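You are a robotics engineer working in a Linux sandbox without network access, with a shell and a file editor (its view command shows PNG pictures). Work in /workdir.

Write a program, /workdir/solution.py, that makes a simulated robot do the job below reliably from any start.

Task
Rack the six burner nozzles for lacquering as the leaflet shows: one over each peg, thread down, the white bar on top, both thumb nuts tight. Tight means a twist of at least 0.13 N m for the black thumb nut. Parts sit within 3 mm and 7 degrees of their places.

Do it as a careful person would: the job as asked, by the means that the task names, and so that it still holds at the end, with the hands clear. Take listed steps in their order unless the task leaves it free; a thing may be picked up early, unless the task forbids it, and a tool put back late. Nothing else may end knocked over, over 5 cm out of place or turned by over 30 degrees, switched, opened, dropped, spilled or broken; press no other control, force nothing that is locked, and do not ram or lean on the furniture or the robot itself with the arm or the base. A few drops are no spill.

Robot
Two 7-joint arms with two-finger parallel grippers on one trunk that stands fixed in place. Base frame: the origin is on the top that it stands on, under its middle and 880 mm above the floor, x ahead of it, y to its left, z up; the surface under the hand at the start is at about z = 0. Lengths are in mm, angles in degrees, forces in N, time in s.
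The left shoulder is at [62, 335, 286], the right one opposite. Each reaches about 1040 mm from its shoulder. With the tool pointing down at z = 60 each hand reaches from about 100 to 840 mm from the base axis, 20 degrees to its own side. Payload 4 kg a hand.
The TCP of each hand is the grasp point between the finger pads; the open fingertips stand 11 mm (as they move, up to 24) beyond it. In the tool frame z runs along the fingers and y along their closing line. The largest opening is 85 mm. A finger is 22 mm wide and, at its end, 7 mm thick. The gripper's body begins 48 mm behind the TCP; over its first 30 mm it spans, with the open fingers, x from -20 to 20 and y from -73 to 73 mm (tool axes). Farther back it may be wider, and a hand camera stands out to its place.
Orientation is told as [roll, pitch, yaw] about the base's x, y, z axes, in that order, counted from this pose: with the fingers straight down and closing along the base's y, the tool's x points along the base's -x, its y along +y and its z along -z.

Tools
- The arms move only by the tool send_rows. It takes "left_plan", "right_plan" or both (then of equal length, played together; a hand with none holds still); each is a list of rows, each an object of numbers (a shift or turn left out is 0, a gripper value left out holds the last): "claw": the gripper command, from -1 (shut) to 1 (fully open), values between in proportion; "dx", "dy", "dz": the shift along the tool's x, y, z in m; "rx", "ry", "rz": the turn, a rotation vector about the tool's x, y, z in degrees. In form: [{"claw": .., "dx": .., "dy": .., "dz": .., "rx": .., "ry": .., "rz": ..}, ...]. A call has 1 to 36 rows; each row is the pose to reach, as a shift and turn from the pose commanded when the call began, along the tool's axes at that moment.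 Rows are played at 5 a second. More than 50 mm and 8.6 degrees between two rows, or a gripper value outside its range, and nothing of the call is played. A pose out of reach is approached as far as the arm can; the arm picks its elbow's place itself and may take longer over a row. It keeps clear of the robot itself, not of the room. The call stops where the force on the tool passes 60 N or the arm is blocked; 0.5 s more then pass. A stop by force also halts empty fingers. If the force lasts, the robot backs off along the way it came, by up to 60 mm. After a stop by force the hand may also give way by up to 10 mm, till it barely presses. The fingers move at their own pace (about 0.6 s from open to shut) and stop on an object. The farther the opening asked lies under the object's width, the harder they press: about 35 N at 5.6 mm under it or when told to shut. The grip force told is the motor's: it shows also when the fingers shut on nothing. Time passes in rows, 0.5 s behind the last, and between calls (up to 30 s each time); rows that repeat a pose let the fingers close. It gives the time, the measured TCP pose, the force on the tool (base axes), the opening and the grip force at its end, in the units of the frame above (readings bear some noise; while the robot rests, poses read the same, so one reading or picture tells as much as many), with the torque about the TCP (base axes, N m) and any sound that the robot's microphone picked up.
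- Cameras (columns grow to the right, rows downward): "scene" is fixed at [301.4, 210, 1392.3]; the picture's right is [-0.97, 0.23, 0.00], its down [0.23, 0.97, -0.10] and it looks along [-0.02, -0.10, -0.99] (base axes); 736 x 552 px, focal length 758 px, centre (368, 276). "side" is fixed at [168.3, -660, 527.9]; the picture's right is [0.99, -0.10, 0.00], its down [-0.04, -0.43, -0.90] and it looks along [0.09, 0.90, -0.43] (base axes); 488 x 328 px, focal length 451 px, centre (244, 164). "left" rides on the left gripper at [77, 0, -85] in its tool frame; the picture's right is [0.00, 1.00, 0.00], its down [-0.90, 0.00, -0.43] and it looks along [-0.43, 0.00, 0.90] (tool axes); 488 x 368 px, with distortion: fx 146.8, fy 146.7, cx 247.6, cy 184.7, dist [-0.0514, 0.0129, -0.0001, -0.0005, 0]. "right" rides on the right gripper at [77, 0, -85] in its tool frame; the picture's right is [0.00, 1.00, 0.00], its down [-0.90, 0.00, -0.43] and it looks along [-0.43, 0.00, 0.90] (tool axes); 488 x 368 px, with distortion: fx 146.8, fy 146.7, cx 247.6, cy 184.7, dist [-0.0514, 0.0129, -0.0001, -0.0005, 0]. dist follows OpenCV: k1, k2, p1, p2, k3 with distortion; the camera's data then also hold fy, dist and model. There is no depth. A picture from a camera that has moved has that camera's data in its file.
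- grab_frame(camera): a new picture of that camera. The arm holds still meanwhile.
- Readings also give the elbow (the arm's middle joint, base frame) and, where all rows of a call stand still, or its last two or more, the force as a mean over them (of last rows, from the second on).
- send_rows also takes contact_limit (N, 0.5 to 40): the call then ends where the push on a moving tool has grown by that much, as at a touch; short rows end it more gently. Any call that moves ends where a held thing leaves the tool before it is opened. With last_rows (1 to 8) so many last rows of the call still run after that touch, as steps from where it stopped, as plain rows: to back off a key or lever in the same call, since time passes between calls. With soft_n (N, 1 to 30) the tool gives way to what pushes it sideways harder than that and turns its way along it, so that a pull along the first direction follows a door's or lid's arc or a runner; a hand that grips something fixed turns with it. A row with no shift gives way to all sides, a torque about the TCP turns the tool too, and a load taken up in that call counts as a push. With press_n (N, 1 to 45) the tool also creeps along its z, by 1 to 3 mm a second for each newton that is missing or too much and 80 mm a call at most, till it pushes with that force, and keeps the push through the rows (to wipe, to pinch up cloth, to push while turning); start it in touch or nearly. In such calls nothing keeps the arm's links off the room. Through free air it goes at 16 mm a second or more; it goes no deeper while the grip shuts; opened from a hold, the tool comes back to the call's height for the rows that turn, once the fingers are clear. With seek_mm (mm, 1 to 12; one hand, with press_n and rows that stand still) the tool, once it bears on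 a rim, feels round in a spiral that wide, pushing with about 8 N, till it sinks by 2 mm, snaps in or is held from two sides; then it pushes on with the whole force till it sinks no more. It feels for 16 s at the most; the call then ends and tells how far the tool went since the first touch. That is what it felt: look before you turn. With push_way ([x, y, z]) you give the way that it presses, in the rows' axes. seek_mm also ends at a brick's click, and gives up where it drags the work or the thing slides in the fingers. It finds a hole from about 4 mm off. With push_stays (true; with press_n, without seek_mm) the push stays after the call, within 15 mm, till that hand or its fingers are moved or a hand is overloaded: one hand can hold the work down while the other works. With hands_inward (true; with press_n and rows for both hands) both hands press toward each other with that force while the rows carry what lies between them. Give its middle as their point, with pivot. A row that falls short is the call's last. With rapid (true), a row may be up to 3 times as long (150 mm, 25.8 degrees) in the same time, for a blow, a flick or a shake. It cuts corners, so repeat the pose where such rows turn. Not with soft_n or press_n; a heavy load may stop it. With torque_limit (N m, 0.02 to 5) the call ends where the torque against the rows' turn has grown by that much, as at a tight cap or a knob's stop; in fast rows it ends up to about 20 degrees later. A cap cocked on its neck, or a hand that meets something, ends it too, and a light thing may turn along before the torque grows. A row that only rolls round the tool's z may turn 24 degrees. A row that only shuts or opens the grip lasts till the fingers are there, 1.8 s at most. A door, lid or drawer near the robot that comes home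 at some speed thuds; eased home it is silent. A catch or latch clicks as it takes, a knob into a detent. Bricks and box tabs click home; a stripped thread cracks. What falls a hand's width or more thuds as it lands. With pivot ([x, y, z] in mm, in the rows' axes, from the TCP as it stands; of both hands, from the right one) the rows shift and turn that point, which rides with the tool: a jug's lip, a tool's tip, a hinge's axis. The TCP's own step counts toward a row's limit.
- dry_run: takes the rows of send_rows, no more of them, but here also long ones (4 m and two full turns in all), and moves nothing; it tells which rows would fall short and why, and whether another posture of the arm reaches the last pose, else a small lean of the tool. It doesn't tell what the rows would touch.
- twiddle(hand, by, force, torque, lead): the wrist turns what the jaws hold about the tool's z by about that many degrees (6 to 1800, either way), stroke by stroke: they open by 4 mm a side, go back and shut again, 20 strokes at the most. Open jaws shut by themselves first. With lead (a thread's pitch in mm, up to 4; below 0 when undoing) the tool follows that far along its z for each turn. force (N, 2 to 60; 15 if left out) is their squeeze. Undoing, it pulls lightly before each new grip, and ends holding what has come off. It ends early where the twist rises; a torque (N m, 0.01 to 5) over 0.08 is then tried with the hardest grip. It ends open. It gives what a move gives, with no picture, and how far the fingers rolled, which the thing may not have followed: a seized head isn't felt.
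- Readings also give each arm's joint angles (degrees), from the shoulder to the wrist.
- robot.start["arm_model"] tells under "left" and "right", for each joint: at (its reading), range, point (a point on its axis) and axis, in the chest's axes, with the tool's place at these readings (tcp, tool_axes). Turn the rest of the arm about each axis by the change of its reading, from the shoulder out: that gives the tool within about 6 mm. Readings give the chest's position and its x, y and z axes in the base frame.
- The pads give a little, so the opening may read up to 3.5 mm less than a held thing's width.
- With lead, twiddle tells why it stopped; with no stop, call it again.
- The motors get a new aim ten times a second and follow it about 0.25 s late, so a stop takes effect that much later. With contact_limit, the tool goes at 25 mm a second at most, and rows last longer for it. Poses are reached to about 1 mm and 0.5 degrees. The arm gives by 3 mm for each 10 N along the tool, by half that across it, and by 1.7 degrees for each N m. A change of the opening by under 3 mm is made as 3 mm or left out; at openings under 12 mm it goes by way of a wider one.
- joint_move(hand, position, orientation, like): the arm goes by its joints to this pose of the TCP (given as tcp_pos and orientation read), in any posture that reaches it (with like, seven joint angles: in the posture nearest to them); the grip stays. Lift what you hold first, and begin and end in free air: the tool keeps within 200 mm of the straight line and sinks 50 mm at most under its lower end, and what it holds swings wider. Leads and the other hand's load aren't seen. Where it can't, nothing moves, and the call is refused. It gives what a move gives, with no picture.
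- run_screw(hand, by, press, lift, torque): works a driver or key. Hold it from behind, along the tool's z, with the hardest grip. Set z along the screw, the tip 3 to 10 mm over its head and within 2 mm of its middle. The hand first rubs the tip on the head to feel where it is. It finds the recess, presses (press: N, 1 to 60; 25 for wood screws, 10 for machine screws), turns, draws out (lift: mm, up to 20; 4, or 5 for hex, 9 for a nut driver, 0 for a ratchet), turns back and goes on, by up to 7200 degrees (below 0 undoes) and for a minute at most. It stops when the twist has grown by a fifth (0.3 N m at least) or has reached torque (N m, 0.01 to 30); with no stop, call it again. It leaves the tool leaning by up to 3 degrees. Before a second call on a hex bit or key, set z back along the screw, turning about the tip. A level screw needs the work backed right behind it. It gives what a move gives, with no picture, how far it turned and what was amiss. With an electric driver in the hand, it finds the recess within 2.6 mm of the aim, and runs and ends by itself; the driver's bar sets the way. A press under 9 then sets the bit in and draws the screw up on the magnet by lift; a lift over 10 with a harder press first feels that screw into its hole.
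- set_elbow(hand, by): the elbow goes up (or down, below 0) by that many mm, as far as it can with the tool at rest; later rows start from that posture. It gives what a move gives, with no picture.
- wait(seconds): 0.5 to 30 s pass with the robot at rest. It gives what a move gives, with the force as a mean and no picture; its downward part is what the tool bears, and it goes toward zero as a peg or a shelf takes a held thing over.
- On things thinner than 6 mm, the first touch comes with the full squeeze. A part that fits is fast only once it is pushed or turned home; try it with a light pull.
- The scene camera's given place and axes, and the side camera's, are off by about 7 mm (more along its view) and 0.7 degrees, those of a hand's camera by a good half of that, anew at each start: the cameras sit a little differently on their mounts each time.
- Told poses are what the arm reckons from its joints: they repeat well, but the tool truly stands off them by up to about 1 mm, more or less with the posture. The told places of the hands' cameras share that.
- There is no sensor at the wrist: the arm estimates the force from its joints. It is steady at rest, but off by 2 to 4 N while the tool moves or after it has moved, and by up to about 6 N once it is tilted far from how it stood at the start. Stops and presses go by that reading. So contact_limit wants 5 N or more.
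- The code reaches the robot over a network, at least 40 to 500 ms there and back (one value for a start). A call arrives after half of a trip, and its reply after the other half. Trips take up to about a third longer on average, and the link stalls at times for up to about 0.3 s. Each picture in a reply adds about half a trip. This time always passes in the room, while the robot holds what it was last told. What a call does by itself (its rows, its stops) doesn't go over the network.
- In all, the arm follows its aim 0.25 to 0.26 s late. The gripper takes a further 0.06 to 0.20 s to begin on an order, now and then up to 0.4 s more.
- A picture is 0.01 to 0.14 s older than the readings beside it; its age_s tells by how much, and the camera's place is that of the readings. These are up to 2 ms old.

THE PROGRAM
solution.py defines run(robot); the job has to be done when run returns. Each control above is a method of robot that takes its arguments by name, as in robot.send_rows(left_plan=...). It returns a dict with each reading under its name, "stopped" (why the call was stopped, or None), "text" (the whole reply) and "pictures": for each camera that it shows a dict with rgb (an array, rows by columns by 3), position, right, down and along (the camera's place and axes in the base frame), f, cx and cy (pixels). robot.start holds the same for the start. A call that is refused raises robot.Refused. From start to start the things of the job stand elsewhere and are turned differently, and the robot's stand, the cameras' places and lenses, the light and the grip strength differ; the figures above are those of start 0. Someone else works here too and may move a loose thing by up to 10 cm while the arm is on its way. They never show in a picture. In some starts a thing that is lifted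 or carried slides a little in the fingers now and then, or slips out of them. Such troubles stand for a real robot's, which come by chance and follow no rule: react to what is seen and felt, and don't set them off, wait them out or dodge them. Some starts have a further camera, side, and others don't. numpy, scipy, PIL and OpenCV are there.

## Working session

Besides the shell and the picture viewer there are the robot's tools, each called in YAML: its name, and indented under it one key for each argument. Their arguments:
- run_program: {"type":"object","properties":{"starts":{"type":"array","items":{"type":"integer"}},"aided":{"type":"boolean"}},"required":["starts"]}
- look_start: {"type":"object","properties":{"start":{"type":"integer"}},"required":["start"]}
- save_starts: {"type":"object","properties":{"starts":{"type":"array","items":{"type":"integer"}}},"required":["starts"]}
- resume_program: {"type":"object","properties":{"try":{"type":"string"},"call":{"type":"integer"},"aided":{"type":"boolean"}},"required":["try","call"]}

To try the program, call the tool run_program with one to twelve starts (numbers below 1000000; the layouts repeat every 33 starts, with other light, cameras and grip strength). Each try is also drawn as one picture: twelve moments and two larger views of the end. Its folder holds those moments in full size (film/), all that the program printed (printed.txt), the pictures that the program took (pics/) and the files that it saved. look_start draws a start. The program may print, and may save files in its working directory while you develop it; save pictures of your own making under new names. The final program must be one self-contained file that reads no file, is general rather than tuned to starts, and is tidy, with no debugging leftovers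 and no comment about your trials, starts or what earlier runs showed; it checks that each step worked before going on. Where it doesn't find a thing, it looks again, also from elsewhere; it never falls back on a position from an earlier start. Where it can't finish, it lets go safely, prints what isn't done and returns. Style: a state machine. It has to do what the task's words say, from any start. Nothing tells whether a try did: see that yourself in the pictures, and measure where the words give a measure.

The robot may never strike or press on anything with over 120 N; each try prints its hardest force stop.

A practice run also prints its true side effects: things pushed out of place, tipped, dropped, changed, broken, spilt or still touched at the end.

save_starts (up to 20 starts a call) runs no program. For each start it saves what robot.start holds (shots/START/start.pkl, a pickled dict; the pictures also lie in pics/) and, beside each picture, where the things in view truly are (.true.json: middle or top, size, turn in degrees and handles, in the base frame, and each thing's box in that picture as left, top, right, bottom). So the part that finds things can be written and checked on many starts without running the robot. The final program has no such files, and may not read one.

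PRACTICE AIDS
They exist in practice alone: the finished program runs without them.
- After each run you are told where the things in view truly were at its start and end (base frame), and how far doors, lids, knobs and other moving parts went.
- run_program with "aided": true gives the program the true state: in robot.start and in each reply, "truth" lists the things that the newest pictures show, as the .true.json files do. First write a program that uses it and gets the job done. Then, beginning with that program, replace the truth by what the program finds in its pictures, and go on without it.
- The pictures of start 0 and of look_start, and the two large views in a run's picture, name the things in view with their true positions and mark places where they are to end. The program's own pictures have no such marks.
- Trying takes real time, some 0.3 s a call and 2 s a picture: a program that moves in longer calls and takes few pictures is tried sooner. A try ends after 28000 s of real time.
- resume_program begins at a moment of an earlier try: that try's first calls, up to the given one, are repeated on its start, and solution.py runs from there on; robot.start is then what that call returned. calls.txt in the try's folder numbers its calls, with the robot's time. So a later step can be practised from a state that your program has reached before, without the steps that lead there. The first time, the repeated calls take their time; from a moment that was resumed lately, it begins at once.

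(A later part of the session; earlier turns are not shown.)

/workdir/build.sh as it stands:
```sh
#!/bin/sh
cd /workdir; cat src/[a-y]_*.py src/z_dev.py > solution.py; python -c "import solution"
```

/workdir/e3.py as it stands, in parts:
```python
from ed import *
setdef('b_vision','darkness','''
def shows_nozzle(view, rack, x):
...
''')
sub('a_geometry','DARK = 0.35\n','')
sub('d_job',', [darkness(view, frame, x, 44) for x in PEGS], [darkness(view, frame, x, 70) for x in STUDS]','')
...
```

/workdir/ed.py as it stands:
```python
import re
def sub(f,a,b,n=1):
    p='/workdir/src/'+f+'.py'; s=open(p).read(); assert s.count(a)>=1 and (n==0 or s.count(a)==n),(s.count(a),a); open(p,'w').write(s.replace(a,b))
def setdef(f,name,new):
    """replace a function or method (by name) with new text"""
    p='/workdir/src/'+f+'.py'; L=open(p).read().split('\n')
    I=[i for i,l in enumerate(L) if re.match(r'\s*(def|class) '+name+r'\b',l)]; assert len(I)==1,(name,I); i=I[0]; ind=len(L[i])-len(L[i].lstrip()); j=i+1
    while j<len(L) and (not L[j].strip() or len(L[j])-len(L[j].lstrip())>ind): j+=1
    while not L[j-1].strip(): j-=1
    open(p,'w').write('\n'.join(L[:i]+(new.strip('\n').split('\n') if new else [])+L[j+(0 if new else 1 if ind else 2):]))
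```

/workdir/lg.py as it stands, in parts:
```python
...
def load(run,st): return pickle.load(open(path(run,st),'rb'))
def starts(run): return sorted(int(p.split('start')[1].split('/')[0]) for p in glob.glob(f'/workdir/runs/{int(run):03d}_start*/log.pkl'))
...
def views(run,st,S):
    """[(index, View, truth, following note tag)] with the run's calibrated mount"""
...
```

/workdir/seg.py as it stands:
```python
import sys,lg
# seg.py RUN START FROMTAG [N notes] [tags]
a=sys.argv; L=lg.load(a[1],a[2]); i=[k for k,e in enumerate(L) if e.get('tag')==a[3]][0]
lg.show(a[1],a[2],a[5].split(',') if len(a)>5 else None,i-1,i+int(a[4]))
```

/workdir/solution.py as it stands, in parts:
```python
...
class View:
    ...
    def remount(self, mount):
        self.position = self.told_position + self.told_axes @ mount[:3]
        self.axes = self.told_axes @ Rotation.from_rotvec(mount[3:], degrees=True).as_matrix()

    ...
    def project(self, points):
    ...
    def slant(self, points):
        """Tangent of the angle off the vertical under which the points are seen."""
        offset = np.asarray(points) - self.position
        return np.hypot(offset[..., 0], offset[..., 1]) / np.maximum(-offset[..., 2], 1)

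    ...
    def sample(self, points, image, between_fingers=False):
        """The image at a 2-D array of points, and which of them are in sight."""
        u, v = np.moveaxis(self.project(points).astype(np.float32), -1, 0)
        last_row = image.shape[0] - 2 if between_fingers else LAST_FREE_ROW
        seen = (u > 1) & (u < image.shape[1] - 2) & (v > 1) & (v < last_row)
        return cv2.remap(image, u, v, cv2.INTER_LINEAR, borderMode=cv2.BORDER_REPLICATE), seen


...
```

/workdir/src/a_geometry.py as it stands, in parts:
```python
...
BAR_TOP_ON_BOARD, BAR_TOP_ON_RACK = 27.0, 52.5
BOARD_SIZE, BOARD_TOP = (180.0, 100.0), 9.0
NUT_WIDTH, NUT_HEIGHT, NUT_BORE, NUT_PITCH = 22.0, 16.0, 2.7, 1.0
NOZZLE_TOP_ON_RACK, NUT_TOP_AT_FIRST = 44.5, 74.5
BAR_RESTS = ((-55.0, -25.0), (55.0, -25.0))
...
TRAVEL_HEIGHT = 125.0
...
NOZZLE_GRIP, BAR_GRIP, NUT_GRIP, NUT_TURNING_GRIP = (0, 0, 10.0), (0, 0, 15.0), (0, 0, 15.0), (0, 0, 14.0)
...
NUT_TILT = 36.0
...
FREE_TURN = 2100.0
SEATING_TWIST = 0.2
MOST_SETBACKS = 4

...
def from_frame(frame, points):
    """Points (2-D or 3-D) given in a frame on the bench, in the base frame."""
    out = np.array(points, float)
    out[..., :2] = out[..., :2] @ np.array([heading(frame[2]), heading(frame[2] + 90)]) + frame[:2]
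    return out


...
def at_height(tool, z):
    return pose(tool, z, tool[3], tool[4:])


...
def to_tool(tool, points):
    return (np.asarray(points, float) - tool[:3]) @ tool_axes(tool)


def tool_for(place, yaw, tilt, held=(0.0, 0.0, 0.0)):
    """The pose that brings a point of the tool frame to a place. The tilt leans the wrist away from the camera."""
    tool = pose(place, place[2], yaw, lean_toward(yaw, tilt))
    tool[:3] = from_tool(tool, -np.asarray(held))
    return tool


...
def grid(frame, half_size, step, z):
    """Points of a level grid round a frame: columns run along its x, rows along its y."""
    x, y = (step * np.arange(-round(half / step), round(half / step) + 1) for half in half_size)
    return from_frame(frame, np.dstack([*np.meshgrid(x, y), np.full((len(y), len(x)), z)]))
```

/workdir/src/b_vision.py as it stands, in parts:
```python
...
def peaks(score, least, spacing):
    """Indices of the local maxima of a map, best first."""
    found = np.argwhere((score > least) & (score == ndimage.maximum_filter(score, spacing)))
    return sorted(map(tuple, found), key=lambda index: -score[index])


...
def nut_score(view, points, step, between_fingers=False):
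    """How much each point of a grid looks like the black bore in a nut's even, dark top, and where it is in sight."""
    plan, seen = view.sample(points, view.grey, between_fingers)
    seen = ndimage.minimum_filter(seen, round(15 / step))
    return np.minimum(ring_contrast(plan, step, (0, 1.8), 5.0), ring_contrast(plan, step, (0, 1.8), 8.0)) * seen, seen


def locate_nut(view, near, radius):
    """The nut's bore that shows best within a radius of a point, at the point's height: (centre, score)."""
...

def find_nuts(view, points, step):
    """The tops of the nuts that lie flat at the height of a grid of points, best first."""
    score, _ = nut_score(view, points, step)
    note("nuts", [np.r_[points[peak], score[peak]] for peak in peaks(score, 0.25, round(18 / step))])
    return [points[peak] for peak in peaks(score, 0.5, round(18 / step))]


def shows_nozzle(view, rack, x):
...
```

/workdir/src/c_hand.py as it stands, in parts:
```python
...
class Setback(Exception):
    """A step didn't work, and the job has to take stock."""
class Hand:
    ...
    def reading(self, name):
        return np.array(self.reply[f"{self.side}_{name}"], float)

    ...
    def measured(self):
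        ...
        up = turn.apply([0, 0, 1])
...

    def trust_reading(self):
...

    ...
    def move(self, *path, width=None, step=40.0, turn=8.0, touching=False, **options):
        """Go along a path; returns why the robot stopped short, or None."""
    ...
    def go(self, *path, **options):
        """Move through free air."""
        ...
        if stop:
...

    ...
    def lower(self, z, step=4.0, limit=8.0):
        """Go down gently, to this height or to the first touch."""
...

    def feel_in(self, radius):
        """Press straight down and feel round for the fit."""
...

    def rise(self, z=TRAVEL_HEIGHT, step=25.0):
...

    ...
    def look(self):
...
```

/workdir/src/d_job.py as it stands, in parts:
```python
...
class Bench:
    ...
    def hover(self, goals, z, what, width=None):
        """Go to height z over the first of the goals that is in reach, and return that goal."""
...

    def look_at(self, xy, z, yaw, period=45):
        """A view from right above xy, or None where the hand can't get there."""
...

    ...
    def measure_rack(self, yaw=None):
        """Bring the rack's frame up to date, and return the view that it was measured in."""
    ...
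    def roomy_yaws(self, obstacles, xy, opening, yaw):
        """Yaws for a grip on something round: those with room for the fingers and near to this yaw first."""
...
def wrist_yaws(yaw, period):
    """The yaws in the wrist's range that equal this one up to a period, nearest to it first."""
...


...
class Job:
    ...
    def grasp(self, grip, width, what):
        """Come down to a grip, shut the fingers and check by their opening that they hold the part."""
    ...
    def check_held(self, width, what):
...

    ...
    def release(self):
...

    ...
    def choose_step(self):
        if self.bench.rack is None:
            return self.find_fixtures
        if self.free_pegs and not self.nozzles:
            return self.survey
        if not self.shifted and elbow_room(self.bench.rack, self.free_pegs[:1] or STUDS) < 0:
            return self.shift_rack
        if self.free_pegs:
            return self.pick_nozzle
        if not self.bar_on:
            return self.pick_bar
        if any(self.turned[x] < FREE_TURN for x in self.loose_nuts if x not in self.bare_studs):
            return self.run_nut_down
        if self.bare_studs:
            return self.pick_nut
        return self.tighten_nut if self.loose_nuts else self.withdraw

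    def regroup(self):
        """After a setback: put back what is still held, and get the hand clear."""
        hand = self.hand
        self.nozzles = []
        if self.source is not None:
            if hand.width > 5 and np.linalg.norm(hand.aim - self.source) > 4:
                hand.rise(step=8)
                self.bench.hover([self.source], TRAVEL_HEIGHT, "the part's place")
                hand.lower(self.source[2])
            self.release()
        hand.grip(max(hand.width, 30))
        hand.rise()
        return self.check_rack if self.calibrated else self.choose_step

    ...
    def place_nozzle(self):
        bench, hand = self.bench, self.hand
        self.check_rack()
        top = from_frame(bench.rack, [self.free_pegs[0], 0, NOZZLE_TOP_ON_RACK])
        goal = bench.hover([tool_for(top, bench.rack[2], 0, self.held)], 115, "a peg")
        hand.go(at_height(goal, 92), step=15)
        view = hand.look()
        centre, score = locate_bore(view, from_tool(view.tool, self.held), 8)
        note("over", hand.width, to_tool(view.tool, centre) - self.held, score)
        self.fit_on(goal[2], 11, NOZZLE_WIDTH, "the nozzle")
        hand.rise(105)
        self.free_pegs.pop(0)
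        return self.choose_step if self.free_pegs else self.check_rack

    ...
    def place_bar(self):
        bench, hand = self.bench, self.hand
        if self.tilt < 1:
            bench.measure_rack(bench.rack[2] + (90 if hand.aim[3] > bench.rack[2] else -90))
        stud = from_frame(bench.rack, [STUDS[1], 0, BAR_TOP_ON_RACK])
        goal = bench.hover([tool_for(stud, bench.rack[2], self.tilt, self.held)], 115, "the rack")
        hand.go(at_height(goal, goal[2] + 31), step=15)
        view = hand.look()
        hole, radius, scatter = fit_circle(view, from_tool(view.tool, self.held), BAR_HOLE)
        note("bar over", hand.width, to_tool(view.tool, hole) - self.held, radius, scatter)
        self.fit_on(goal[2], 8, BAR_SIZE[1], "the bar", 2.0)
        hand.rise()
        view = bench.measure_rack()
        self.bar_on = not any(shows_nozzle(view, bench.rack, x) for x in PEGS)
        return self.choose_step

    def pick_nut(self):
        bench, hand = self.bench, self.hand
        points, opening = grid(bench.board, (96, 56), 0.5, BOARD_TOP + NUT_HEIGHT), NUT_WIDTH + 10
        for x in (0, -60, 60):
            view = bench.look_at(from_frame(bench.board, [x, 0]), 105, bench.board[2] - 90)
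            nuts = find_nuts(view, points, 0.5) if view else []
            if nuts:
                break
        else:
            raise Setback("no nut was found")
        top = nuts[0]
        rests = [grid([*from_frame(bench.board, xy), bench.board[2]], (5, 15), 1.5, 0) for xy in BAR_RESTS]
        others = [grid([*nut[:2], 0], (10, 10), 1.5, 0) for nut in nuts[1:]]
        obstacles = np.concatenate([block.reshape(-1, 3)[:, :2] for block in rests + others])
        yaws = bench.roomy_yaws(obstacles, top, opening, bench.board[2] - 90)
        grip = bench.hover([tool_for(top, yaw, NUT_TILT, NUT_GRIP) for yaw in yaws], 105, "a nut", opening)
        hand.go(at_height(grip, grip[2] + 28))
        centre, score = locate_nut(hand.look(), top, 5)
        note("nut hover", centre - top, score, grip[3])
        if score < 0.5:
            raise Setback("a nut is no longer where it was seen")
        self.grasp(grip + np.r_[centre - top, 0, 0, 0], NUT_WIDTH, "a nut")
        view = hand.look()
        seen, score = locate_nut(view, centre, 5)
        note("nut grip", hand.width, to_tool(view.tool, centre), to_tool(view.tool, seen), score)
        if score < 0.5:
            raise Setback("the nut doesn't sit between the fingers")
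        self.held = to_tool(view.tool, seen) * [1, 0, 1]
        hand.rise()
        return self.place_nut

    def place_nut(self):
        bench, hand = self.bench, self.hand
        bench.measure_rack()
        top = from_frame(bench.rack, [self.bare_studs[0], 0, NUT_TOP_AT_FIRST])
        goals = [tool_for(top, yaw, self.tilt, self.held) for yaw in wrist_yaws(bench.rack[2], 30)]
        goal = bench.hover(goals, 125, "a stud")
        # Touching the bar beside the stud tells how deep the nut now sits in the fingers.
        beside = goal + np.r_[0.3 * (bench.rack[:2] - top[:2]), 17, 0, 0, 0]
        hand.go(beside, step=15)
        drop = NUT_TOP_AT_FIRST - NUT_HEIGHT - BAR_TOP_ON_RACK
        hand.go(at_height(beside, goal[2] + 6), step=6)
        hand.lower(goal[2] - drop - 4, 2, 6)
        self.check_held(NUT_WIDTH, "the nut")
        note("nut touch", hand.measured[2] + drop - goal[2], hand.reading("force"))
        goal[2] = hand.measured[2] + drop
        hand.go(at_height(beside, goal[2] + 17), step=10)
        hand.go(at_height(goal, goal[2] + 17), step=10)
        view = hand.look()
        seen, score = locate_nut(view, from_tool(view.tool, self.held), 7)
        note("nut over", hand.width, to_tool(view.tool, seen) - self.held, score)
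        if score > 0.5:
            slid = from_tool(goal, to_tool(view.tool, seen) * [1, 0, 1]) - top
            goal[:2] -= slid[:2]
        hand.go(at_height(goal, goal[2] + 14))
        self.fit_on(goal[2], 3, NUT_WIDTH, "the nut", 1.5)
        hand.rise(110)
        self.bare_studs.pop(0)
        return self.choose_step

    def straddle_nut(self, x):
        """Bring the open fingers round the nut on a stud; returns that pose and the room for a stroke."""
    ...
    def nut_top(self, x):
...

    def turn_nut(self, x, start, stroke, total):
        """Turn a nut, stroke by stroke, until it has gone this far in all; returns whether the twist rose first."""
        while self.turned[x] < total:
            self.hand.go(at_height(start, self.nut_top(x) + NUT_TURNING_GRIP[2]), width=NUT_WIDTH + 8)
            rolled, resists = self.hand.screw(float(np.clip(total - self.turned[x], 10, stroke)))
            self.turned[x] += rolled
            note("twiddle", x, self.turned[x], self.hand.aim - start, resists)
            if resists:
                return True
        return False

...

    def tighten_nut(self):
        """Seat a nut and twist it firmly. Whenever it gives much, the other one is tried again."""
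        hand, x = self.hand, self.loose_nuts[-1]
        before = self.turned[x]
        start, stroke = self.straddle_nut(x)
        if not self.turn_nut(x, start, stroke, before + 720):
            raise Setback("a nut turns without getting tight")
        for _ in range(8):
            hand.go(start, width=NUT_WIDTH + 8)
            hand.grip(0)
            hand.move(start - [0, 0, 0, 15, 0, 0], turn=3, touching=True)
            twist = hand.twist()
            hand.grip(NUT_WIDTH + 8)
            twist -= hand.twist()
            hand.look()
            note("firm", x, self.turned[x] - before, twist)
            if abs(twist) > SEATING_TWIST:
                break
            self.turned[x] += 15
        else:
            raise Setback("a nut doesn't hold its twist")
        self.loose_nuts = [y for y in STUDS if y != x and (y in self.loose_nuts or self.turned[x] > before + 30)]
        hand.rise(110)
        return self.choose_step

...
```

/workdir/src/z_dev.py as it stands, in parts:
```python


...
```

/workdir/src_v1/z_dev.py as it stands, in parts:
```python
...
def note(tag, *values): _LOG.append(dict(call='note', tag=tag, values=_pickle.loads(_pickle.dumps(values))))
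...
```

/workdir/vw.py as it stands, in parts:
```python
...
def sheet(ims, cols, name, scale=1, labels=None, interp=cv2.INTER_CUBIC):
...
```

```bash
cd /workdir && cat > e4.py <<'E'
from ed import *
setdef('c_hand','twist','')
setdef('c_hand','screw','''
    def screw(self, angle, twist):
        """One stroke on a nut: (how far it went, whether it reached the twist)."""
        self.reply = self.robot.twiddle(hand=self.side, by=float(angle), force=15, torque=twist, lead=NUT_PITCH)
        self.aim[3] -= self.reply["fingers rolled"]
        self.trust_reading()
        stop = self.reply["stopped"]
        if stop and "twist" not in stop:
            raise Setback(stop)
        return self.reply["fingers rolled"], bool(stop)
''')
sub('a_geometry','SEATING_TWIST = 0.2','SEATING_TWIST, FINAL_TWIST = 0.2, 0.27')
setdef('b_vision','find_nuts','''
def find_nuts(view, points, step):
    """The tops of the nuts that lie flat at the height of a grid of points, best first."""
    score, _ = nut_score(view, points, step)
    note("nuts", [np.r_[points[peak][:2], score[peak]] for peak in peaks(score, 0.6, round(40 / step))])
    return [points[peak] for peak in peaks(score, 0.9, round(40 / step))]
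''')
setdef('d_job','pick_nut','''
    def pick_nut(self):
        bench, hand = self.bench, self.hand
        points, opening = grid(bench.board, (96, 56), 0.5, BOARD_TOP + NUT_HEIGHT), NUT_WIDTH + 10
        for x in (-45, 45, 0):
            view = bench.look_at(from_frame(bench.board, [x, 5]), 105, bench.board[2] - 90)
            nuts = find_nuts(view, points, 0.5) if view else []
            if nuts:
                break
        else:
            raise Setback("no nut was found")
        top = locate_nut(view, nuts[0], 2)[0]
        rests = [grid([*from_frame(bench.board, xy), bench.board[2]], (5, 15), 1.5, 0) for xy in BAR_RESTS]
        others = [grid([*nut[:2], 0], (10, 10), 1.5, 0) for nut in nuts[1:]]
        obstacles = np.concatenate([block.reshape(-1, 3)[:, :2] for block in rests + others])
        yaws = bench.roomy_yaws(obstacles, top, opening, bench.board[2] - 90)
        grip = bench.hover([tool_for(top, yaw, NUT_TILT, NUT_GRIP) for yaw in yaws], 105, "a nut", opening)
        hand.go(at_height(grip, grip[2] + 28))
        centre, score = locate_nut(hand.look(), top, 5)
        note("nut hover", centre - top, score, grip[3])
        if score < 0.4 or np.linalg.norm(centre - top) > 3.5:
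            raise Setback("a nut is no longer where it was seen")
        self.grasp(grip, NUT_WIDTH, "a nut")
        view = hand.look()
        seen, score = locate_nut(view, centre, 5)
        note("nut grip", hand.width, to_tool(view.tool, top), to_tool(view.tool, seen), score)
        if score < 0.3 or np.linalg.norm(seen - centre) > 2.5:
            raise Setback("the nut doesn't sit between the fingers")
        self.held = to_tool(view.tool, top) * [1, 0, 1]
        hand.rise()
        return self.place_nut
''')
setdef('d_job','place_nut','''
    def place_nut(self):
        bench, hand = self.bench, self.hand
        bench.measure_rack()
        top = from_frame(bench.rack, [self.bare_studs[0], 0, NUT_TOP_AT_FIRST])
        goals = [tool_for(top, yaw, self.tilt, self.held) for yaw in wrist_yaws(bench.rack[2], 30)]
        goal = bench.hover(goals, 125, "a stud")
        # Touching the bar beside the stud tells how deep the nut now sits in the fingers.
        beside = goal + np.r_[0.3 * (bench.rack[:2] - top[:2]), 0, 0, 0, 0]
        gap = NUT_TOP_AT_FIRST - NUT_HEIGHT - BAR_TOP_ON_RACK
        hand.go(at_height(beside, goal[2] + 22), at_height(beside, goal[2] + 8), step=12)
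        hand.lower(goal[2] - gap - 4, 2, 6)
        self.check_held(NUT_WIDTH, "the nut")
        note("nut touch", hand.measured[2] + gap - goal[2], hand.reading("force"))
        goal[2] = hand.measured[2] + gap
        view = hand.look()
        note("nut over", hand.width, self.held)
        hand.go(at_height(beside, goal[2] + 16), at_height(goal, goal[2] + 16), at_height(goal, goal[2] + 13), step=8)
        self.fit_on(goal, 3, NUT_WIDTH, "the nut", 1.5)
        hand.rise(110)
        self.bare_studs.pop(0)
        return self.choose_step
''')
setdef('d_job','fit_on','''
    def fit_on(self, goal, slack, width, what, step=3.0):
        """Lower the held part to its goal, feeling for the fit where it stops more than the slack short, and let it go."""
        hand, z = self.hand, goal[2]
        hand.lower(z - 1, step)
        note("fit", what, hand.measured[2] - z, hand.reading("force"))
        if hand.measured[2] > z + slack:
            hand.lower(z - 1, 1.5, 6)
            note("push", what, hand.measured[2] - z, hand.reading("force"))
        for radius in (2.5, 4):
            self.check_held(width, what)
            if hand.measured[2] > z + slack:
                hand.feel_in(radius)
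                note("seek", what, hand.measured - goal, hand.reading("force"), hand.reply["stopped"])
        self.check_held(width, what)
        if hand.measured[2] > z + slack or np.linalg.norm((hand.measured - goal)[:2]) > 4.5:
            raise Setback(f"{what} didn't go on")
        self.release()
''')
sub('d_job','self.fit_on(goal[2], 11','self.fit_on(goal, 11')
sub('d_job','self.fit_on(goal[2], 8','self.fit_on(goal, 8')
setdef('d_job','turn_nut','''
    def turn_nut(self, x, start, stroke, total, twist=SEATING_TWIST):
        """Turn a nut, stroke by stroke, until it has gone this far in all; returns whether it reached the twist first."""
        hand, reached = self.hand, False
        while self.turned[x] < total and not reached:
            rolled, reached = hand.screw(np.clip(total - self.turned[x], 10, stroke), twist)
            self.turned[x] += rolled
            note("twiddle", x, self.turned[x], hand.aim - start, reached, twist)
            hand.go(at_height(start, self.nut_top(x) + NUT_TURNING_GRIP[2]), width=NUT_WIDTH + 8)
        return reached
''')
setdef('d_job','tighten_nut','''
    def tighten_nut(self):
        """Seat a nut and nip it up. It counts as tight when it is found seated; else both are tried again."""
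        x = self.loose_nuts[-1]
        before = self.turned[x]
        start, stroke = self.straddle_nut(x)
        if not self.turn_nut(x, start, stroke, before + 720):
            raise Setback("a nut turns without getting tight")
        self.loose_nuts = self.loose_nuts[:-1] if self.turned[x] < before + 10 else [x, -x]
        for _ in range(2):
            self.turn_nut(x, start, stroke, self.turned[x] + 20, FINAL_TWIST)
        self.hand.rise(110)
        return self.choose_step
''')
sub('d_job','''        hand.grip(max(hand.width, 30))
        hand.rise()
''','''        hand.grip(max(hand.width, 26))
        hand.move(at_height(hand.aim, max(hand.aim[2], TRAVEL_HEIGHT)), step=15)
''')
sub('a_geometry','MOST_SETBACKS = 4','MOST_SETBACKS = 2')
E
python e4.py && ./build.sh && cat > sm.py <<'E'
# compact per-start summary of a run
import sys,lg,numpy as np
for st in lg.starts(sys.argv[1]):
    L=lg.load(sys.argv[1],st); out=[]
    for e in L:
        t,v=e.get('tag'),e.get('values')
        if e.get('heard'): out.append('<%s>'%e['heard'])
        if t=='agreement': out.append('cal%d'%v[1])
        if t in('fit','push') and (abs(v[1])>1.5 or t=='push'): out.append('%s:%s%.1f'%(t,v[0][4:7],v[1]))
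        if t=='seek': out.append('seek'+lg.fmt(v[1][:3]))
        if t=='nut touch' and abs(v[0])>1: out.append('touch%.1f'%v[0])
        if t=='straddle': out.append('|'+'AB'[int(v[0]<0)])
        if t=='twiddle' and (v[1]>2100 or v[3]): out.append('%d%s'%(v[1]-2100,'!' if v[3] else ''))
        if t=='setback': out.append('['+v[0][:45]+']')
    print(st,' '.join(out))
E
```

```text
(no output)
```

run_program:
  starts: [9,12,16,21,22,24,26,28]
  aided: true

```text
start 9: the program ran to its end; ended at 291 s after 243 calls; force stops 0; side effects: none; picture: runs/021_start9/film.png
truly, at the start (base frame, mm): steel lacquering rack middle [194.0, 261.0, 33.0], turned -84.0 degrees; burner nozzle middle [428.0, 107.0, 17.0], turned 174.0 degrees; burner nozzle middle [426.0, 226.0, 17.0], turned -117.0 degrees; burner nozzle middle [303.0, 242.0, 17.0], turned 81.0 degrees; burner nozzle middle [144.0, 177.0, 17.0], turned -97.0 degrees; burner nozzle middle [451.0, 149.0, 17.0], turned -42.0 degrees; burner nozzle middle [467.0, 42.0, 17.0], turned -13.0 degrees; white keeper bar middle [336.0, 315.0, 23.0], turned 7.0 degrees; black thumb nut middle [285.0, 362.0, 17.0], turned 97.0 degrees; black thumb nut middle [375.0, 373.0, 17.0], turned 97.0 degrees; cleaner lid middle [332.0, 551.0, 223.0], turned -83.0 degrees; ultrasonic cleaner middle [332.0, 551.0, 105.0], turned -83.0 degrees; ultrasonic cleaner plug middle [623.0, 625.0, 170.0], turned -83.0 degrees; lid middle [288.0, 752.0, 164.0], turned -83.0 degrees; ultrasonic cleaner cord middle [538.0, 618.0, 30.0]; cleaner timer middle [243.0, 468.0, 61.0], turned to 0.0 degrees (shut 0.0, open 270.0)
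truly, at the end (base frame, mm): steel lacquering rack middle [194.0, 261.0, 33.0], turned -84.0 degrees; burner nozzle middle [283.0, 168.0, 8.0], turned -105.0 degrees; burner nozzle middle [195.0, 251.0, 28.0], turned -117.0 degrees; burner nozzle middle [197.0, 229.0, 28.0], turned 81.0 degrees; burner nozzle middle [200.0, 207.0, 28.0], turned -104.0 degrees; burner nozzle middle [193.0, 273.0, 28.0], turned -104.0 degrees; burner nozzle middle [191.0, 294.0, 28.0], turned -88.0 degrees; white keeper bar middle [336.0, 315.0, 23.0], turned 7.0 degrees; black thumb nut middle [285.0, 362.0, 17.0], turned 97.0 degrees; black thumb nut middle [375.0, 373.0, 17.0], turned 97.0 degrees; threaded pipe nipple middle [219.0, 130.0, 6.0], turned -66.0 degrees; threaded pipe nipple middle [229.0, 117.0, 6.0], turned -74.0 degrees; threaded pipe nipple middle [180.0, 108.0, 6.0], turned -70.0 degrees; threaded pipe nipple middle [234.0, 106.0, 6.0], turned -74.0 degrees; threaded pipe nipple middle [186.0, 97.0, 6.0], turned -70.0 degrees; threaded pipe nipple middle [238.0, 93.0, 6.0], turned -74.0 degrees
truly, parts that move: cleaner timer turns from 0 (shut) to 270 (open) degrees: 0 at the start, 0 to 0 on the way, 0 at the end
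place_nozzle: stopped in row 6 (right hand): the held thing left the tool; the commanded pose is now the measured one
survey: no standing nozzle was found
survey: no standing nozzle was found
Not done: 1 peg(s) without a nozzle, the bar is not on, 2 nut(s) not on, 2 nut(s) not tight

start 12: the program ran to its end; ended at 895 s after 392 calls; force stops 0; side effects: none; picture: runs/021_start12/film.png
truly, at the start (base frame, mm): steel lacquering rack middle [204.0, 83.0, 33.0], turned -100.0 degrees; burner nozzle middle [268.0, 17.0, 17.0], turned 55.0 degrees; burner nozzle middle [429.0, -183.0, 17.0], turned 117.0 degrees; burner nozzle middle [279.0, -43.0, 17.0], turned 7.0 degrees; burner nozzle middle [400.0, 24.0, 17.0], turned 174.0 degrees; burner nozzle middle [434.0, -107.0, 17.0], turned -90.0 degrees; burner nozzle middle [309.0, -151.0, 17.0], turned -102.0 degrees; white keeper bar middle [369.0, 84.0, 23.0], turned -4.0 degrees; black thumb nut middle [328.0, 140.0, 17.0], turned 86.0 degrees; black thumb nut middle [418.0, 134.0, 17.0], turned 86.0 degrees; cleaner lid middle [407.0, 317.0, 223.0], turned -94.0 degrees; 19 mm spanner middle [632.0, -332.0, 399.0], turned 164.0 degrees; 17 mm spanner middle [647.0, -104.0, 408.0], turned 163.0 degrees; ultrasonic cleaner middle [407.0, 317.0, 105.0], turned -94.0 degrees; ultrasonic cleaner plug middle [707.0, 338.0, 170.0], turned -94.0 degrees; cleaner timer middle [306.0, 251.0, 61.0], turned to 0.0 degrees (shut 0.0, open 270.0)
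truly, at the end (base frame, mm): steel lacquering rack middle [204.0, 82.0, 33.0], turned -101.0 degrees; burner nozzle middle [193.0, 28.0, 28.0], turned 54.0 degrees; burner nozzle middle [213.0, 136.0, 28.0], turned 117.0 degrees; burner nozzle middle [197.0, 50.0, 28.0], turned 6.0 degrees; burner nozzle middle [202.0, 71.0, 28.0], turned 174.0 degrees; burner nozzle middle [209.0, 114.0, 28.0], turned -91.0 degrees; burner nozzle middle [205.0, 93.0, 28.0], turned -102.0 degrees; white keeper bar middle [203.0, 82.0, 48.0], turned -101.0 degrees; black thumb nut middle [189.0, 5.0, 60.0], turned 46.0 degrees; black thumb nut middle [218.0, 158.0, 60.0], turned -37.0 degrees; threaded pipe nipple middle [221.0, -77.0, 6.0], turned -76.0 degrees; threaded pipe nipple middle [178.0, -92.0, 6.0], turned -80.0 degrees; threaded pipe nipple middle [229.0, -91.0, 6.0], turned -84.0 degrees; threaded pipe nipple middle [183.0, -104.0, 6.0], turned -81.0 degrees; threaded pipe nipple middle [232.0, -104.0, 6.0], turned -84.0 degrees; threaded pipe nipple middle [188.0, -116.0, 6.0], turned -81.0 degrees
truly, parts that move: cleaner timer turns from 0 (shut) to 270 (open) degrees: 0 at the start, 0 to 0 on the way, 0 at the end
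Done.

start 16: the program ran to its end; ended at 906 s after 384 calls; force stops 0; side effects: none; picture: runs/021_start16/film.png
truly, at the start (base frame, mm): steel lacquering rack middle [275.0, 173.0, 33.0], turned -98.0 degrees; burner nozzle middle [487.0, -89.0, 17.0], turned 177.0 degrees; burner nozzle middle [481.0, 48.0, 17.0], turned -118.0 degrees; burner nozzle middle [336.0, 117.0, 17.0], turned -17.0 degrees; burner nozzle middle [188.0, 67.0, 17.0], turned -19.0 degrees; burner nozzle middle [344.0, -49.0, 17.0], turned -98.0 degrees; burner nozzle middle [459.0, -29.0, 17.0], turned -103.0 degrees; white keeper bar middle [420.0, 173.0, 23.0], turned -8.0 degrees; black thumb nut middle [383.0, 231.0, 17.0], turned 82.0 degrees; black thumb nut middle [472.0, 219.0, 17.0], turned 82.0 degrees; cleaner lid middle [474.0, 403.0, 223.0], turned -98.0 degrees; air chamber middle [410.0, -26.0, 21.0], turned -6.0 degrees; air chamber middle [411.0, 16.0, 21.0], turned -170.0 degrees; air chamber middle [408.0, -62.0, 21.0], turned -43.0 degrees; air chamber middle [379.0, -3.0, 15.0], turned -178.0 degrees; air chamber middle [415.0, 54.0, 21.0], turned -90.0 degrees
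truly, at the end (base frame, mm): steel lacquering rack middle [274.0, 170.0, 33.0], turned -98.0 degrees; burner nozzle middle [281.0, 224.0, 28.0], turned -124.0 degrees; burner nozzle middle [275.0, 180.0, 28.0], turned -120.0 degrees; burner nozzle middle [266.0, 116.0, 28.0], turned -18.0 degrees; burner nozzle middle [269.0, 137.0, 28.0], turned -20.0 degrees; burner nozzle middle [272.0, 159.0, 28.0], turned -98.0 degrees; burner nozzle middle [278.0, 202.0, 28.0], turned -103.0 degrees; white keeper bar middle [273.0, 170.0, 48.0], turned -98.0 degrees; black thumb nut middle [285.0, 247.0, 60.0], turned -31.0 degrees; black thumb nut middle [263.0, 92.0, 60.0], turned 33.0 degrees; threaded pipe nipple middle [261.0, 22.0, 6.0], turned -80.0 degrees; threaded pipe nipple middle [268.0, 7.0, 6.0], turned -88.0 degrees; threaded pipe nipple middle [218.0, 10.0, 6.0], turned -84.0 degrees; threaded pipe nipple middle [270.0, -6.0, 6.0], turned -88.0 degrees; threaded pipe nipple middle [221.0, -2.0, 6.0], turned -84.0 degrees; domed cap middle [378.0, 38.0, 15.0], turned -178.0 degrees
truly, parts that move: cleaner timer turns from 0 (shut) to 270 (open) degrees: 0 at the start, 0 to 0 on the way, 0 at the end
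Done.

start 21: the program ran to its end; ended at 200 s after 239 calls; force stops 0; side effects: none; picture: runs/021_start21/film.png
truly, at the start (base frame, mm): steel lacquering rack middle [239.0, 139.0, 33.0], turned -82.0 degrees; burner nozzle middle [336.0, 37.0, 17.0], turned 0.0 degrees; burner nozzle middle [177.0, 121.0, 17.0], turned -109.0 degrees; burner nozzle middle [316.0, 73.0, 17.0], turned -147.0 degrees; burner nozzle middle [414.0, 118.0, 17.0], turned 97.0 degrees; burner nozzle middle [307.0, 116.0, 17.0], turned 116.0 degrees; burner nozzle middle [364.0, -53.0, 17.0], turned -74.0 degrees; white keeper bar middle [385.0, 189.0, 23.0], turned 8.0 degrees; black thumb nut middle [334.0, 235.0, 17.0], turned 98.0 degrees; black thumb nut middle [423.0, 247.0, 17.0], turned 98.0 degrees; cleaner lid middle [377.0, 425.0, 223.0], turned -82.0 degrees; ultrasonic cleaner middle [377.0, 425.0, 105.0], turned -82.0 degrees; ultrasonic cleaner plug middle [667.0, 504.0, 170.0], turned -82.0 degrees; lid middle [330.0, 625.0, 164.0], turned -82.0 degrees; air chamber middle [417.0, 35.0, 21.0], turned -154.0 degrees; air chamber middle [428.0, -5.0, 21.0], turned 10.0 degrees
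truly, at the end (base frame, mm): steel lacquering rack middle [239.0, 139.0, 33.0], turned -82.0 degrees; burner nozzle middle [240.0, 128.0, 28.0], turned 0.0 degrees; burner nozzle middle [246.0, 84.0, 28.0], turned -106.0 degrees; burner nozzle middle [243.0, 106.0, 28.0], turned -148.0 degrees; burner nozzle middle [237.0, 150.0, 28.0], turned 97.0 degrees; burner nozzle middle [339.0, 104.0, 8.0], turned 147.0 degrees; burner nozzle middle [234.0, 171.0, 28.0], turned -74.0 degrees; white keeper bar middle [385.0, 189.0, 23.0], turned 8.0 degrees; black thumb nut middle [334.0, 235.0, 17.0], turned 98.0 degrees; black thumb nut middle [423.0, 247.0, 17.0], turned 98.0 degrees; threaded pipe nipple middle [272.0, 1.0, 6.0], turned -65.0 degrees; threaded pipe nipple middle [282.0, -11.0, 6.0], turned -73.0 degrees; threaded pipe nipple middle [233.0, -21.0, 6.0], turned -69.0 degrees; threaded pipe nipple middle [287.0, -23.0, 6.0], turned -73.0 degrees; threaded pipe nipple middle [239.0, -32.0, 6.0], turned -69.0 degrees; threaded pipe nipple middle [291.0, -35.0, 6.0], turned -73.0 degrees
truly, parts that move: cleaner timer turns from 0 (shut) to 270 (open) degrees: 0 at the start, 0 to 0 on the way, 0 at the end
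place_nozzle: stopped in row 2 (right hand): the held thing left the tool; the commanded pose is now the measured one
survey: no standing nozzle was found
survey: no standing nozzle was found
Not done: 1 peg(s) without a nozzle, the bar is not on, 2 nut(s) not on, 2 nut(s) not tight

start 22: the program ran to its end; ended at 948 s after 374 calls; force stops 0; side effects: none; picture: runs/021_start22/film.png
truly, at the start (base frame, mm): steel lacquering rack middle [214.0, 164.0, 33.0], turned -86.0 degrees; burner nozzle middle [333.0, 123.0, 17.0], turned -105.0 degrees; burner nozzle middle [465.0, 123.0, 17.0], turned -48.0 degrees; burner nozzle middle [185.0, 44.0, 17.0], turned 83.0 degrees; burner nozzle middle [287.0, 76.0, 17.0], turned -116.0 degrees; burner nozzle middle [152.0, 103.0, 17.0], turned -45.0 degrees; burner nozzle middle [276.0, 116.0, 17.0], turned 137.0 degrees; white keeper bar middle [364.0, 189.0, 23.0], turned 3.0 degrees; black thumb nut middle [317.0, 240.0, 17.0], turned 93.0 degrees; black thumb nut middle [406.0, 244.0, 17.0], turned 93.0 degrees; cleaner lid middle [372.0, 439.0, 223.0], turned -86.0 degrees; ultrasonic cleaner middle [372.0, 439.0, 105.0], turned -86.0 degrees; lid middle [339.0, 642.0, 164.0], turned -86.0 degrees; ultrasonic cleaner plug middle [667.0, 497.0, 170.0], turned -86.0 degrees; bottle of cleaning concentrate middle [339.0, 642.0, 84.0], turned -86.0 degrees; cleaner timer middle [279.0, 361.0, 61.0], turned to 0.0 degrees (shut 0.0, open 270.0)
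truly, at the end (base frame, mm): steel lacquering rack middle [214.0, 163.0, 33.0], turned -87.0 degrees; burner nozzle middle [212.0, 195.0, 28.0], turned -110.0 degrees; burner nozzle middle [211.0, 217.0, 28.0], turned -110.0 degrees; burner nozzle middle [213.0, 174.0, 28.0], turned 83.0 degrees; burner nozzle middle [214.0, 152.0, 28.0], turned -116.0 degrees; burner nozzle middle [215.0, 130.0, 28.0], turned -45.0 degrees; burner nozzle middle [216.0, 108.0, 28.0], turned 137.0 degrees; white keeper bar middle [213.0, 163.0, 48.0], turned -87.0 degrees; black thumb nut middle [218.0, 85.0, 60.0], turned 49.0 degrees; black thumb nut middle [210.0, 241.0, 60.0], turned -18.0 degrees; threaded pipe nipple middle [236.0, 24.0, 6.0], turned -69.0 degrees; threaded pipe nipple middle [246.0, 12.0, 6.0], turned -77.0 degrees; threaded pipe nipple middle [196.0, 5.0, 6.0], turned -73.0 degrees; threaded pipe nipple middle [251.0, -1.0, 6.0], turned -77.0 degrees; threaded pipe nipple middle [202.0, -7.0, 6.0], turned -73.0 degrees; threaded pipe nipple middle [253.0, -13.0, 6.0], turned -77.0 degrees
truly, parts that move: cleaner timer turns from 0 (shut) to 270 (open) degrees: 0 at the start, 0 to 0 on the way, 0 at the end
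Done.

start 24: the program ran to its end; ended at 990 s after 472 calls; force stops 0; side effects: none; picture: runs/021_start24/film.png
truly, at the start (base frame, mm): steel lacquering rack middle [193.0, 191.0, 33.0], turned -85.0 degrees; burner nozzle middle [269.0, 144.0, 17.0], turned -94.0 degrees; burner nozzle middle [293.0, 84.0, 17.0], turned -18.0 degrees; burner nozzle middle [327.0, 15.0, 17.0], turned -67.0 degrees; burner nozzle middle [463.0, 50.0, 17.0], turned 3.0 degrees; burner nozzle middle [445.0, 118.0, 17.0], turned -10.0 degrees; burner nozzle middle [360.0, -32.0, 17.0], turned -93.0 degrees; white keeper bar middle [337.0, 224.0, 23.0], turned 5.0 degrees; black thumb nut middle [288.0, 273.0, 17.0], turned 95.0 degrees; black thumb nut middle [378.0, 281.0, 17.0], turned 95.0 degrees; cleaner lid middle [339.0, 467.0, 223.0], turned -81.0 degrees; ultrasonic cleaner middle [339.0, 467.0, 105.0], turned -81.0 degrees; ultrasonic cleaner plug middle [627.0, 551.0, 170.0], turned -81.0 degrees; lid middle [288.0, 666.0, 164.0], turned -81.0 degrees; ultrasonic cleaner cord middle [542.0, 541.0, 30.0]; cleaner timer middle [254.0, 381.0, 61.0], turned to 0.0 degrees (shut 0.0, open 270.0)
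truly, at the end (base frame, mm): steel lacquering rack middle [193.0, 190.0, 33.0], turned -85.0 degrees; burner nozzle middle [197.0, 135.0, 28.0], turned -94.0 degrees; burner nozzle middle [195.0, 156.0, 28.0], turned -19.0 degrees; burner nozzle middle [194.0, 179.0, 28.0], turned -52.0 degrees; burner nozzle middle [187.0, 245.0, 28.0], turned -57.0 degrees; burner nozzle middle [192.0, 201.0, 28.0], turned -11.0 degrees; burner nozzle middle [190.0, 222.0, 28.0], turned -63.0 degrees; white keeper bar middle [192.0, 190.0, 48.0], turned -85.0 degrees; black thumb nut middle [199.0, 112.0, 60.0], turned 32.0 degrees; black thumb nut middle [186.0, 267.0, 60.0], turned -18.0 degrees; threaded pipe nipple middle [241.0, 42.0, 6.0], turned -64.0 degrees; threaded pipe nipple middle [203.0, 19.0, 6.0], turned -68.0 degrees; threaded pipe nipple middle [252.0, 30.0, 6.0], turned -72.0 degrees; threaded pipe nipple middle [210.0, 8.0, 6.0], turned -68.0 degrees; threaded pipe nipple middle [258.0, 18.0, 6.0], turned -72.0 degrees; threaded pipe nipple middle [217.0, -3.0, 6.0], turned -68.0 degrees
truly, parts that move: cleaner timer turns from 0 (shut) to 270 (open) degrees: 0 at the start, 0 to 0 on the way, 0 at the end
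Done.

start 26: the program ran to its end; ended at 936 s after 378 calls; force stops 0; side effects: none; picture: runs/021_start26/film.png
truly, at the start (base frame, mm): steel lacquering rack middle [215.0, 118.0, 33.0], turned -79.0 degrees; burner nozzle middle [326.0, 35.0, 17.0], turned 58.0 degrees; burner nozzle middle [320.0, 121.0, 17.0], turned 107.0 degrees; burner nozzle middle [403.0, 136.0, 17.0], turned -171.0 degrees; burner nozzle middle [449.0, 116.0, 17.0], turned 118.0 degrees; burner nozzle middle [375.0, -43.0, 17.0], turned -79.0 degrees; burner nozzle middle [380.0, -61.0, 17.0], turned -79.0 degrees; white keeper bar middle [356.0, 188.0, 23.0], turned 10.0 degrees; black thumb nut middle [302.0, 233.0, 17.0], turned 100.0 degrees; black thumb nut middle [391.0, 248.0, 17.0], turned 100.0 degrees; cleaner lid middle [355.0, 426.0, 223.0], turned -79.0 degrees; ultrasonic cleaner plug middle [641.0, 522.0, 170.0], turned -79.0 degrees; ultrasonic cleaner middle [355.0, 426.0, 105.0], turned -79.0 degrees; lid middle [297.0, 624.0, 164.0], turned -79.0 degrees; 17 mm spanner middle [693.0, 79.0, 408.0], turned 178.0 degrees; ultrasonic cleaner cord middle [556.0, 508.0, 30.0]
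truly, at the end (base frame, mm): steel lacquering rack middle [215.0, 118.0, 33.0], turned -79.0 degrees; burner nozzle middle [221.0, 86.0, 28.0], turned 59.0 degrees; burner nozzle middle [226.0, 65.0, 28.0], turned 106.0 degrees; burner nozzle middle [217.0, 108.0, 28.0], turned -170.0 degrees; burner nozzle middle [209.0, 151.0, 28.0], turned 120.0 degrees; burner nozzle middle [213.0, 129.0, 28.0], turned -79.0 degrees; burner nozzle middle [204.0, 172.0, 28.0], turned -77.0 degrees; white keeper bar middle [214.0, 119.0, 48.0], turned -79.0 degrees; black thumb nut middle [230.0, 42.0, 60.0], turned 49.0 degrees; black thumb nut middle [199.0, 195.0, 60.0], turned -29.0 degrees; threaded pipe nipple middle [274.0, -2.0, 6.0], turned -62.0 degrees; threaded pipe nipple middle [237.0, -27.0, 6.0], turned -66.0 degrees; threaded pipe nipple middle [285.0, -14.0, 6.0], turned -69.0 degrees; threaded pipe nipple middle [244.0, -37.0, 6.0], turned -66.0 degrees; threaded pipe nipple middle [291.0, -25.0, 6.0], turned -70.0 degrees; threaded pipe nipple middle [252.0, -48.0, 6.0], turned -66.0 degrees
truly, parts that move: cleaner timer turns from 0 (shut) to 270 (open) degrees: 0 at the start, 0 to 0 on the way, 0 at the end
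Done.

start 28: the program ran to its end; ended at 204 s after 237 calls; force stops 0; side effects: none; picture: runs/021_start28/film.png
truly, at the start (base frame, mm): steel lacquering rack middle [216.0, 69.0, 33.0], turned -92.0 degrees; burner nozzle middle [305.0, 10.0, 17.0], turned 168.0 degrees; burner nozzle middle [142.0, -50.0, 17.0], turned 12.0 degrees; burner nozzle middle [357.0, 17.0, 17.0], turned 156.0 degrees; burner nozzle middle [293.0, -111.0, 17.0], turned -81.0 degrees; burner nozzle middle [452.0, -30.0, 17.0], turned 164.0 degrees; burner nozzle middle [429.0, -93.0, 17.0], turned 180.0 degrees; white keeper bar middle [363.0, 81.0, 23.0], turned 0.0 degrees; black thumb nut middle [318.0, 134.0, 17.0], turned 90.0 degrees; black thumb nut middle [408.0, 134.0, 17.0], turned 90.0 degrees; cleaner lid middle [391.0, 320.0, 223.0], turned -92.0 degrees; 19 mm spanner middle [632.0, -323.0, 399.0], turned 166.0 degrees; 17 mm spanner middle [641.0, -95.0, 408.0], turned 165.0 degrees; nozzle rack leaflet middle [566.0, -105.0, 115.0], turned -93.0 degrees; ultrasonic cleaner middle [391.0, 320.0, 105.0], turned -92.0 degrees; air chamber middle [365.0, -192.0, 21.0], turned -125.0 degrees
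truly, at the end (base frame, mm): steel lacquering rack middle [216.0, 69.0, 33.0], turned -92.0 degrees; burner nozzle middle [214.0, 14.0, 28.0], turned 168.0 degrees; burner nozzle middle [215.0, 36.0, 28.0], turned 12.0 degrees; burner nozzle middle [337.0, 4.0, 8.0], turned -32.0 degrees; burner nozzle middle [215.0, 58.0, 28.0], turned -48.0 degrees; burner nozzle middle [217.0, 81.0, 28.0], turned -136.0 degrees; burner nozzle middle [217.0, 102.0, 28.0], turned 179.0 degrees; white keeper bar middle [363.0, 81.0, 23.0], turned 0.0 degrees; black thumb nut middle [318.0, 134.0, 17.0], turned 90.0 degrees; black thumb nut middle [408.0, 134.0, 17.0], turned 90.0 degrees; threaded pipe nipple middle [215.0, -79.0, 6.0], turned -75.0 degrees; threaded pipe nipple middle [223.0, -93.0, 6.0], turned -82.0 degrees; threaded pipe nipple middle [173.0, -95.0, 6.0], turned -79.0 degrees; threaded pipe nipple middle [226.0, -105.0, 6.0], turned -83.0 degrees; threaded pipe nipple middle [177.0, -107.0, 6.0], turned -79.0 degrees; threaded pipe nipple middle [228.0, -118.0, 6.0], turned -83.0 degrees
truly, parts that move: cleaner timer turns from 0 (shut) to 270 (open) degrees: 0 at the start, 0 to 0 on the way, 0 at the end
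pick_nozzle: stopped in row 4 (right hand): the held thing left the tool; the commanded pose is now the measured one
survey: no standing nozzle was found
survey: no standing nozzle was found
Not done: 1 peg(s) without a nozzle, the bar is not on, 2 nut(s) not on, 2 nut(s) not tight
```

```bash
cd /workdir && python sm.py 21
```

```text
9 cal37 [stopped in row 6 (right hand): the held thing] [no standing nozzle was found] [no standing nozzle was found]
12 cal19 |A |B |B 111! 113! 115! |A 120 122! 123! 124! |B 117! 118! 119! |A 125! 127! 129!
16 cal22 |A |B |B 120 137! 157 177 |A 120 122! 134! 145! |B 178! 198 217 227 |A 147! 167 178!
21 cal25 fit:noz3.9 [stopped in row 2 (right hand): the held thing] [no standing nozzle was found] [no standing nozzle was found]
22 cal31 fit:noz7.6 |A |B |B 111! 131 132! |A 48! 68 69! |B 133! 134! 135! |A 69! 71! 73!
24 cal31 |A |B |B 75 150 152! 154! 155! |A 120 122! 123! 124! |B 156! 157! 158! |A 126! 127! 128!
26 cal30 fit:noz1.7 |A |B |B 120 122! 123! 125! |A 120 122! 124! 126! |B 127! 128! 129! |A 128! 129! 131!
28 cal26 [stopped in row 4 (right hand): the held thing] [no standing nozzle was found] [no standing nozzle was found]
```

```bash
cd /workdir
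python - <<'E'
import solution as S, lg, numpy as np, cv2
from vw import sheet
m=[e['values'][0] for e in lg.load(14,8) if e.get('tag')=='mount'][0]
ims=[];lab=[]
for v in lg.views(15,8,S):
    v.remount(m)
    t=[t for t in lg.tr(v,'nz') if t['tilt']>45]
    if not t: continue
    c=np.array(t[0]['centre']); u=v.project(c).astype(int); d=np.linalg.norm(v.position-c)
    if 30<u[0]<458 and 0<u[1]<330:
        ims.append(v.sample(S.grid([c[0],c[1],0],(26,26),0.2,8),v.rgb)[0]); lab.append('%d d%d s%.1f'%(v.i,d,v.slant(c)))
print(t, len(ims))
for run,st in ((18,29),(21,9),(21,21),(21,28)):
    V=lg.views(run,st,S); t=[t for v in V[-10:] for t in lg.tr(v,'nz') if t['tilt']>45][0]; c=np.array(t['centre'])
    v=min(V[-10:],key=lambda v:v.slant(c)); ims.append(v.sample(S.grid([c[0],c[1],0],(52,52),0.4,8),v.rgb)[0]); lab.append(st)
sheet(ims,5,'a',1,lab)
E
```

```text
[{'name': 'burner nozzle', 'centre': [491.0, 147.0, 8.0], 'size': [16.0, 16.0, 34.0], 'yaw': -18.0, 'tilt': 89, 'foot_top_z': [-3.0, 19.0]}] 3
```

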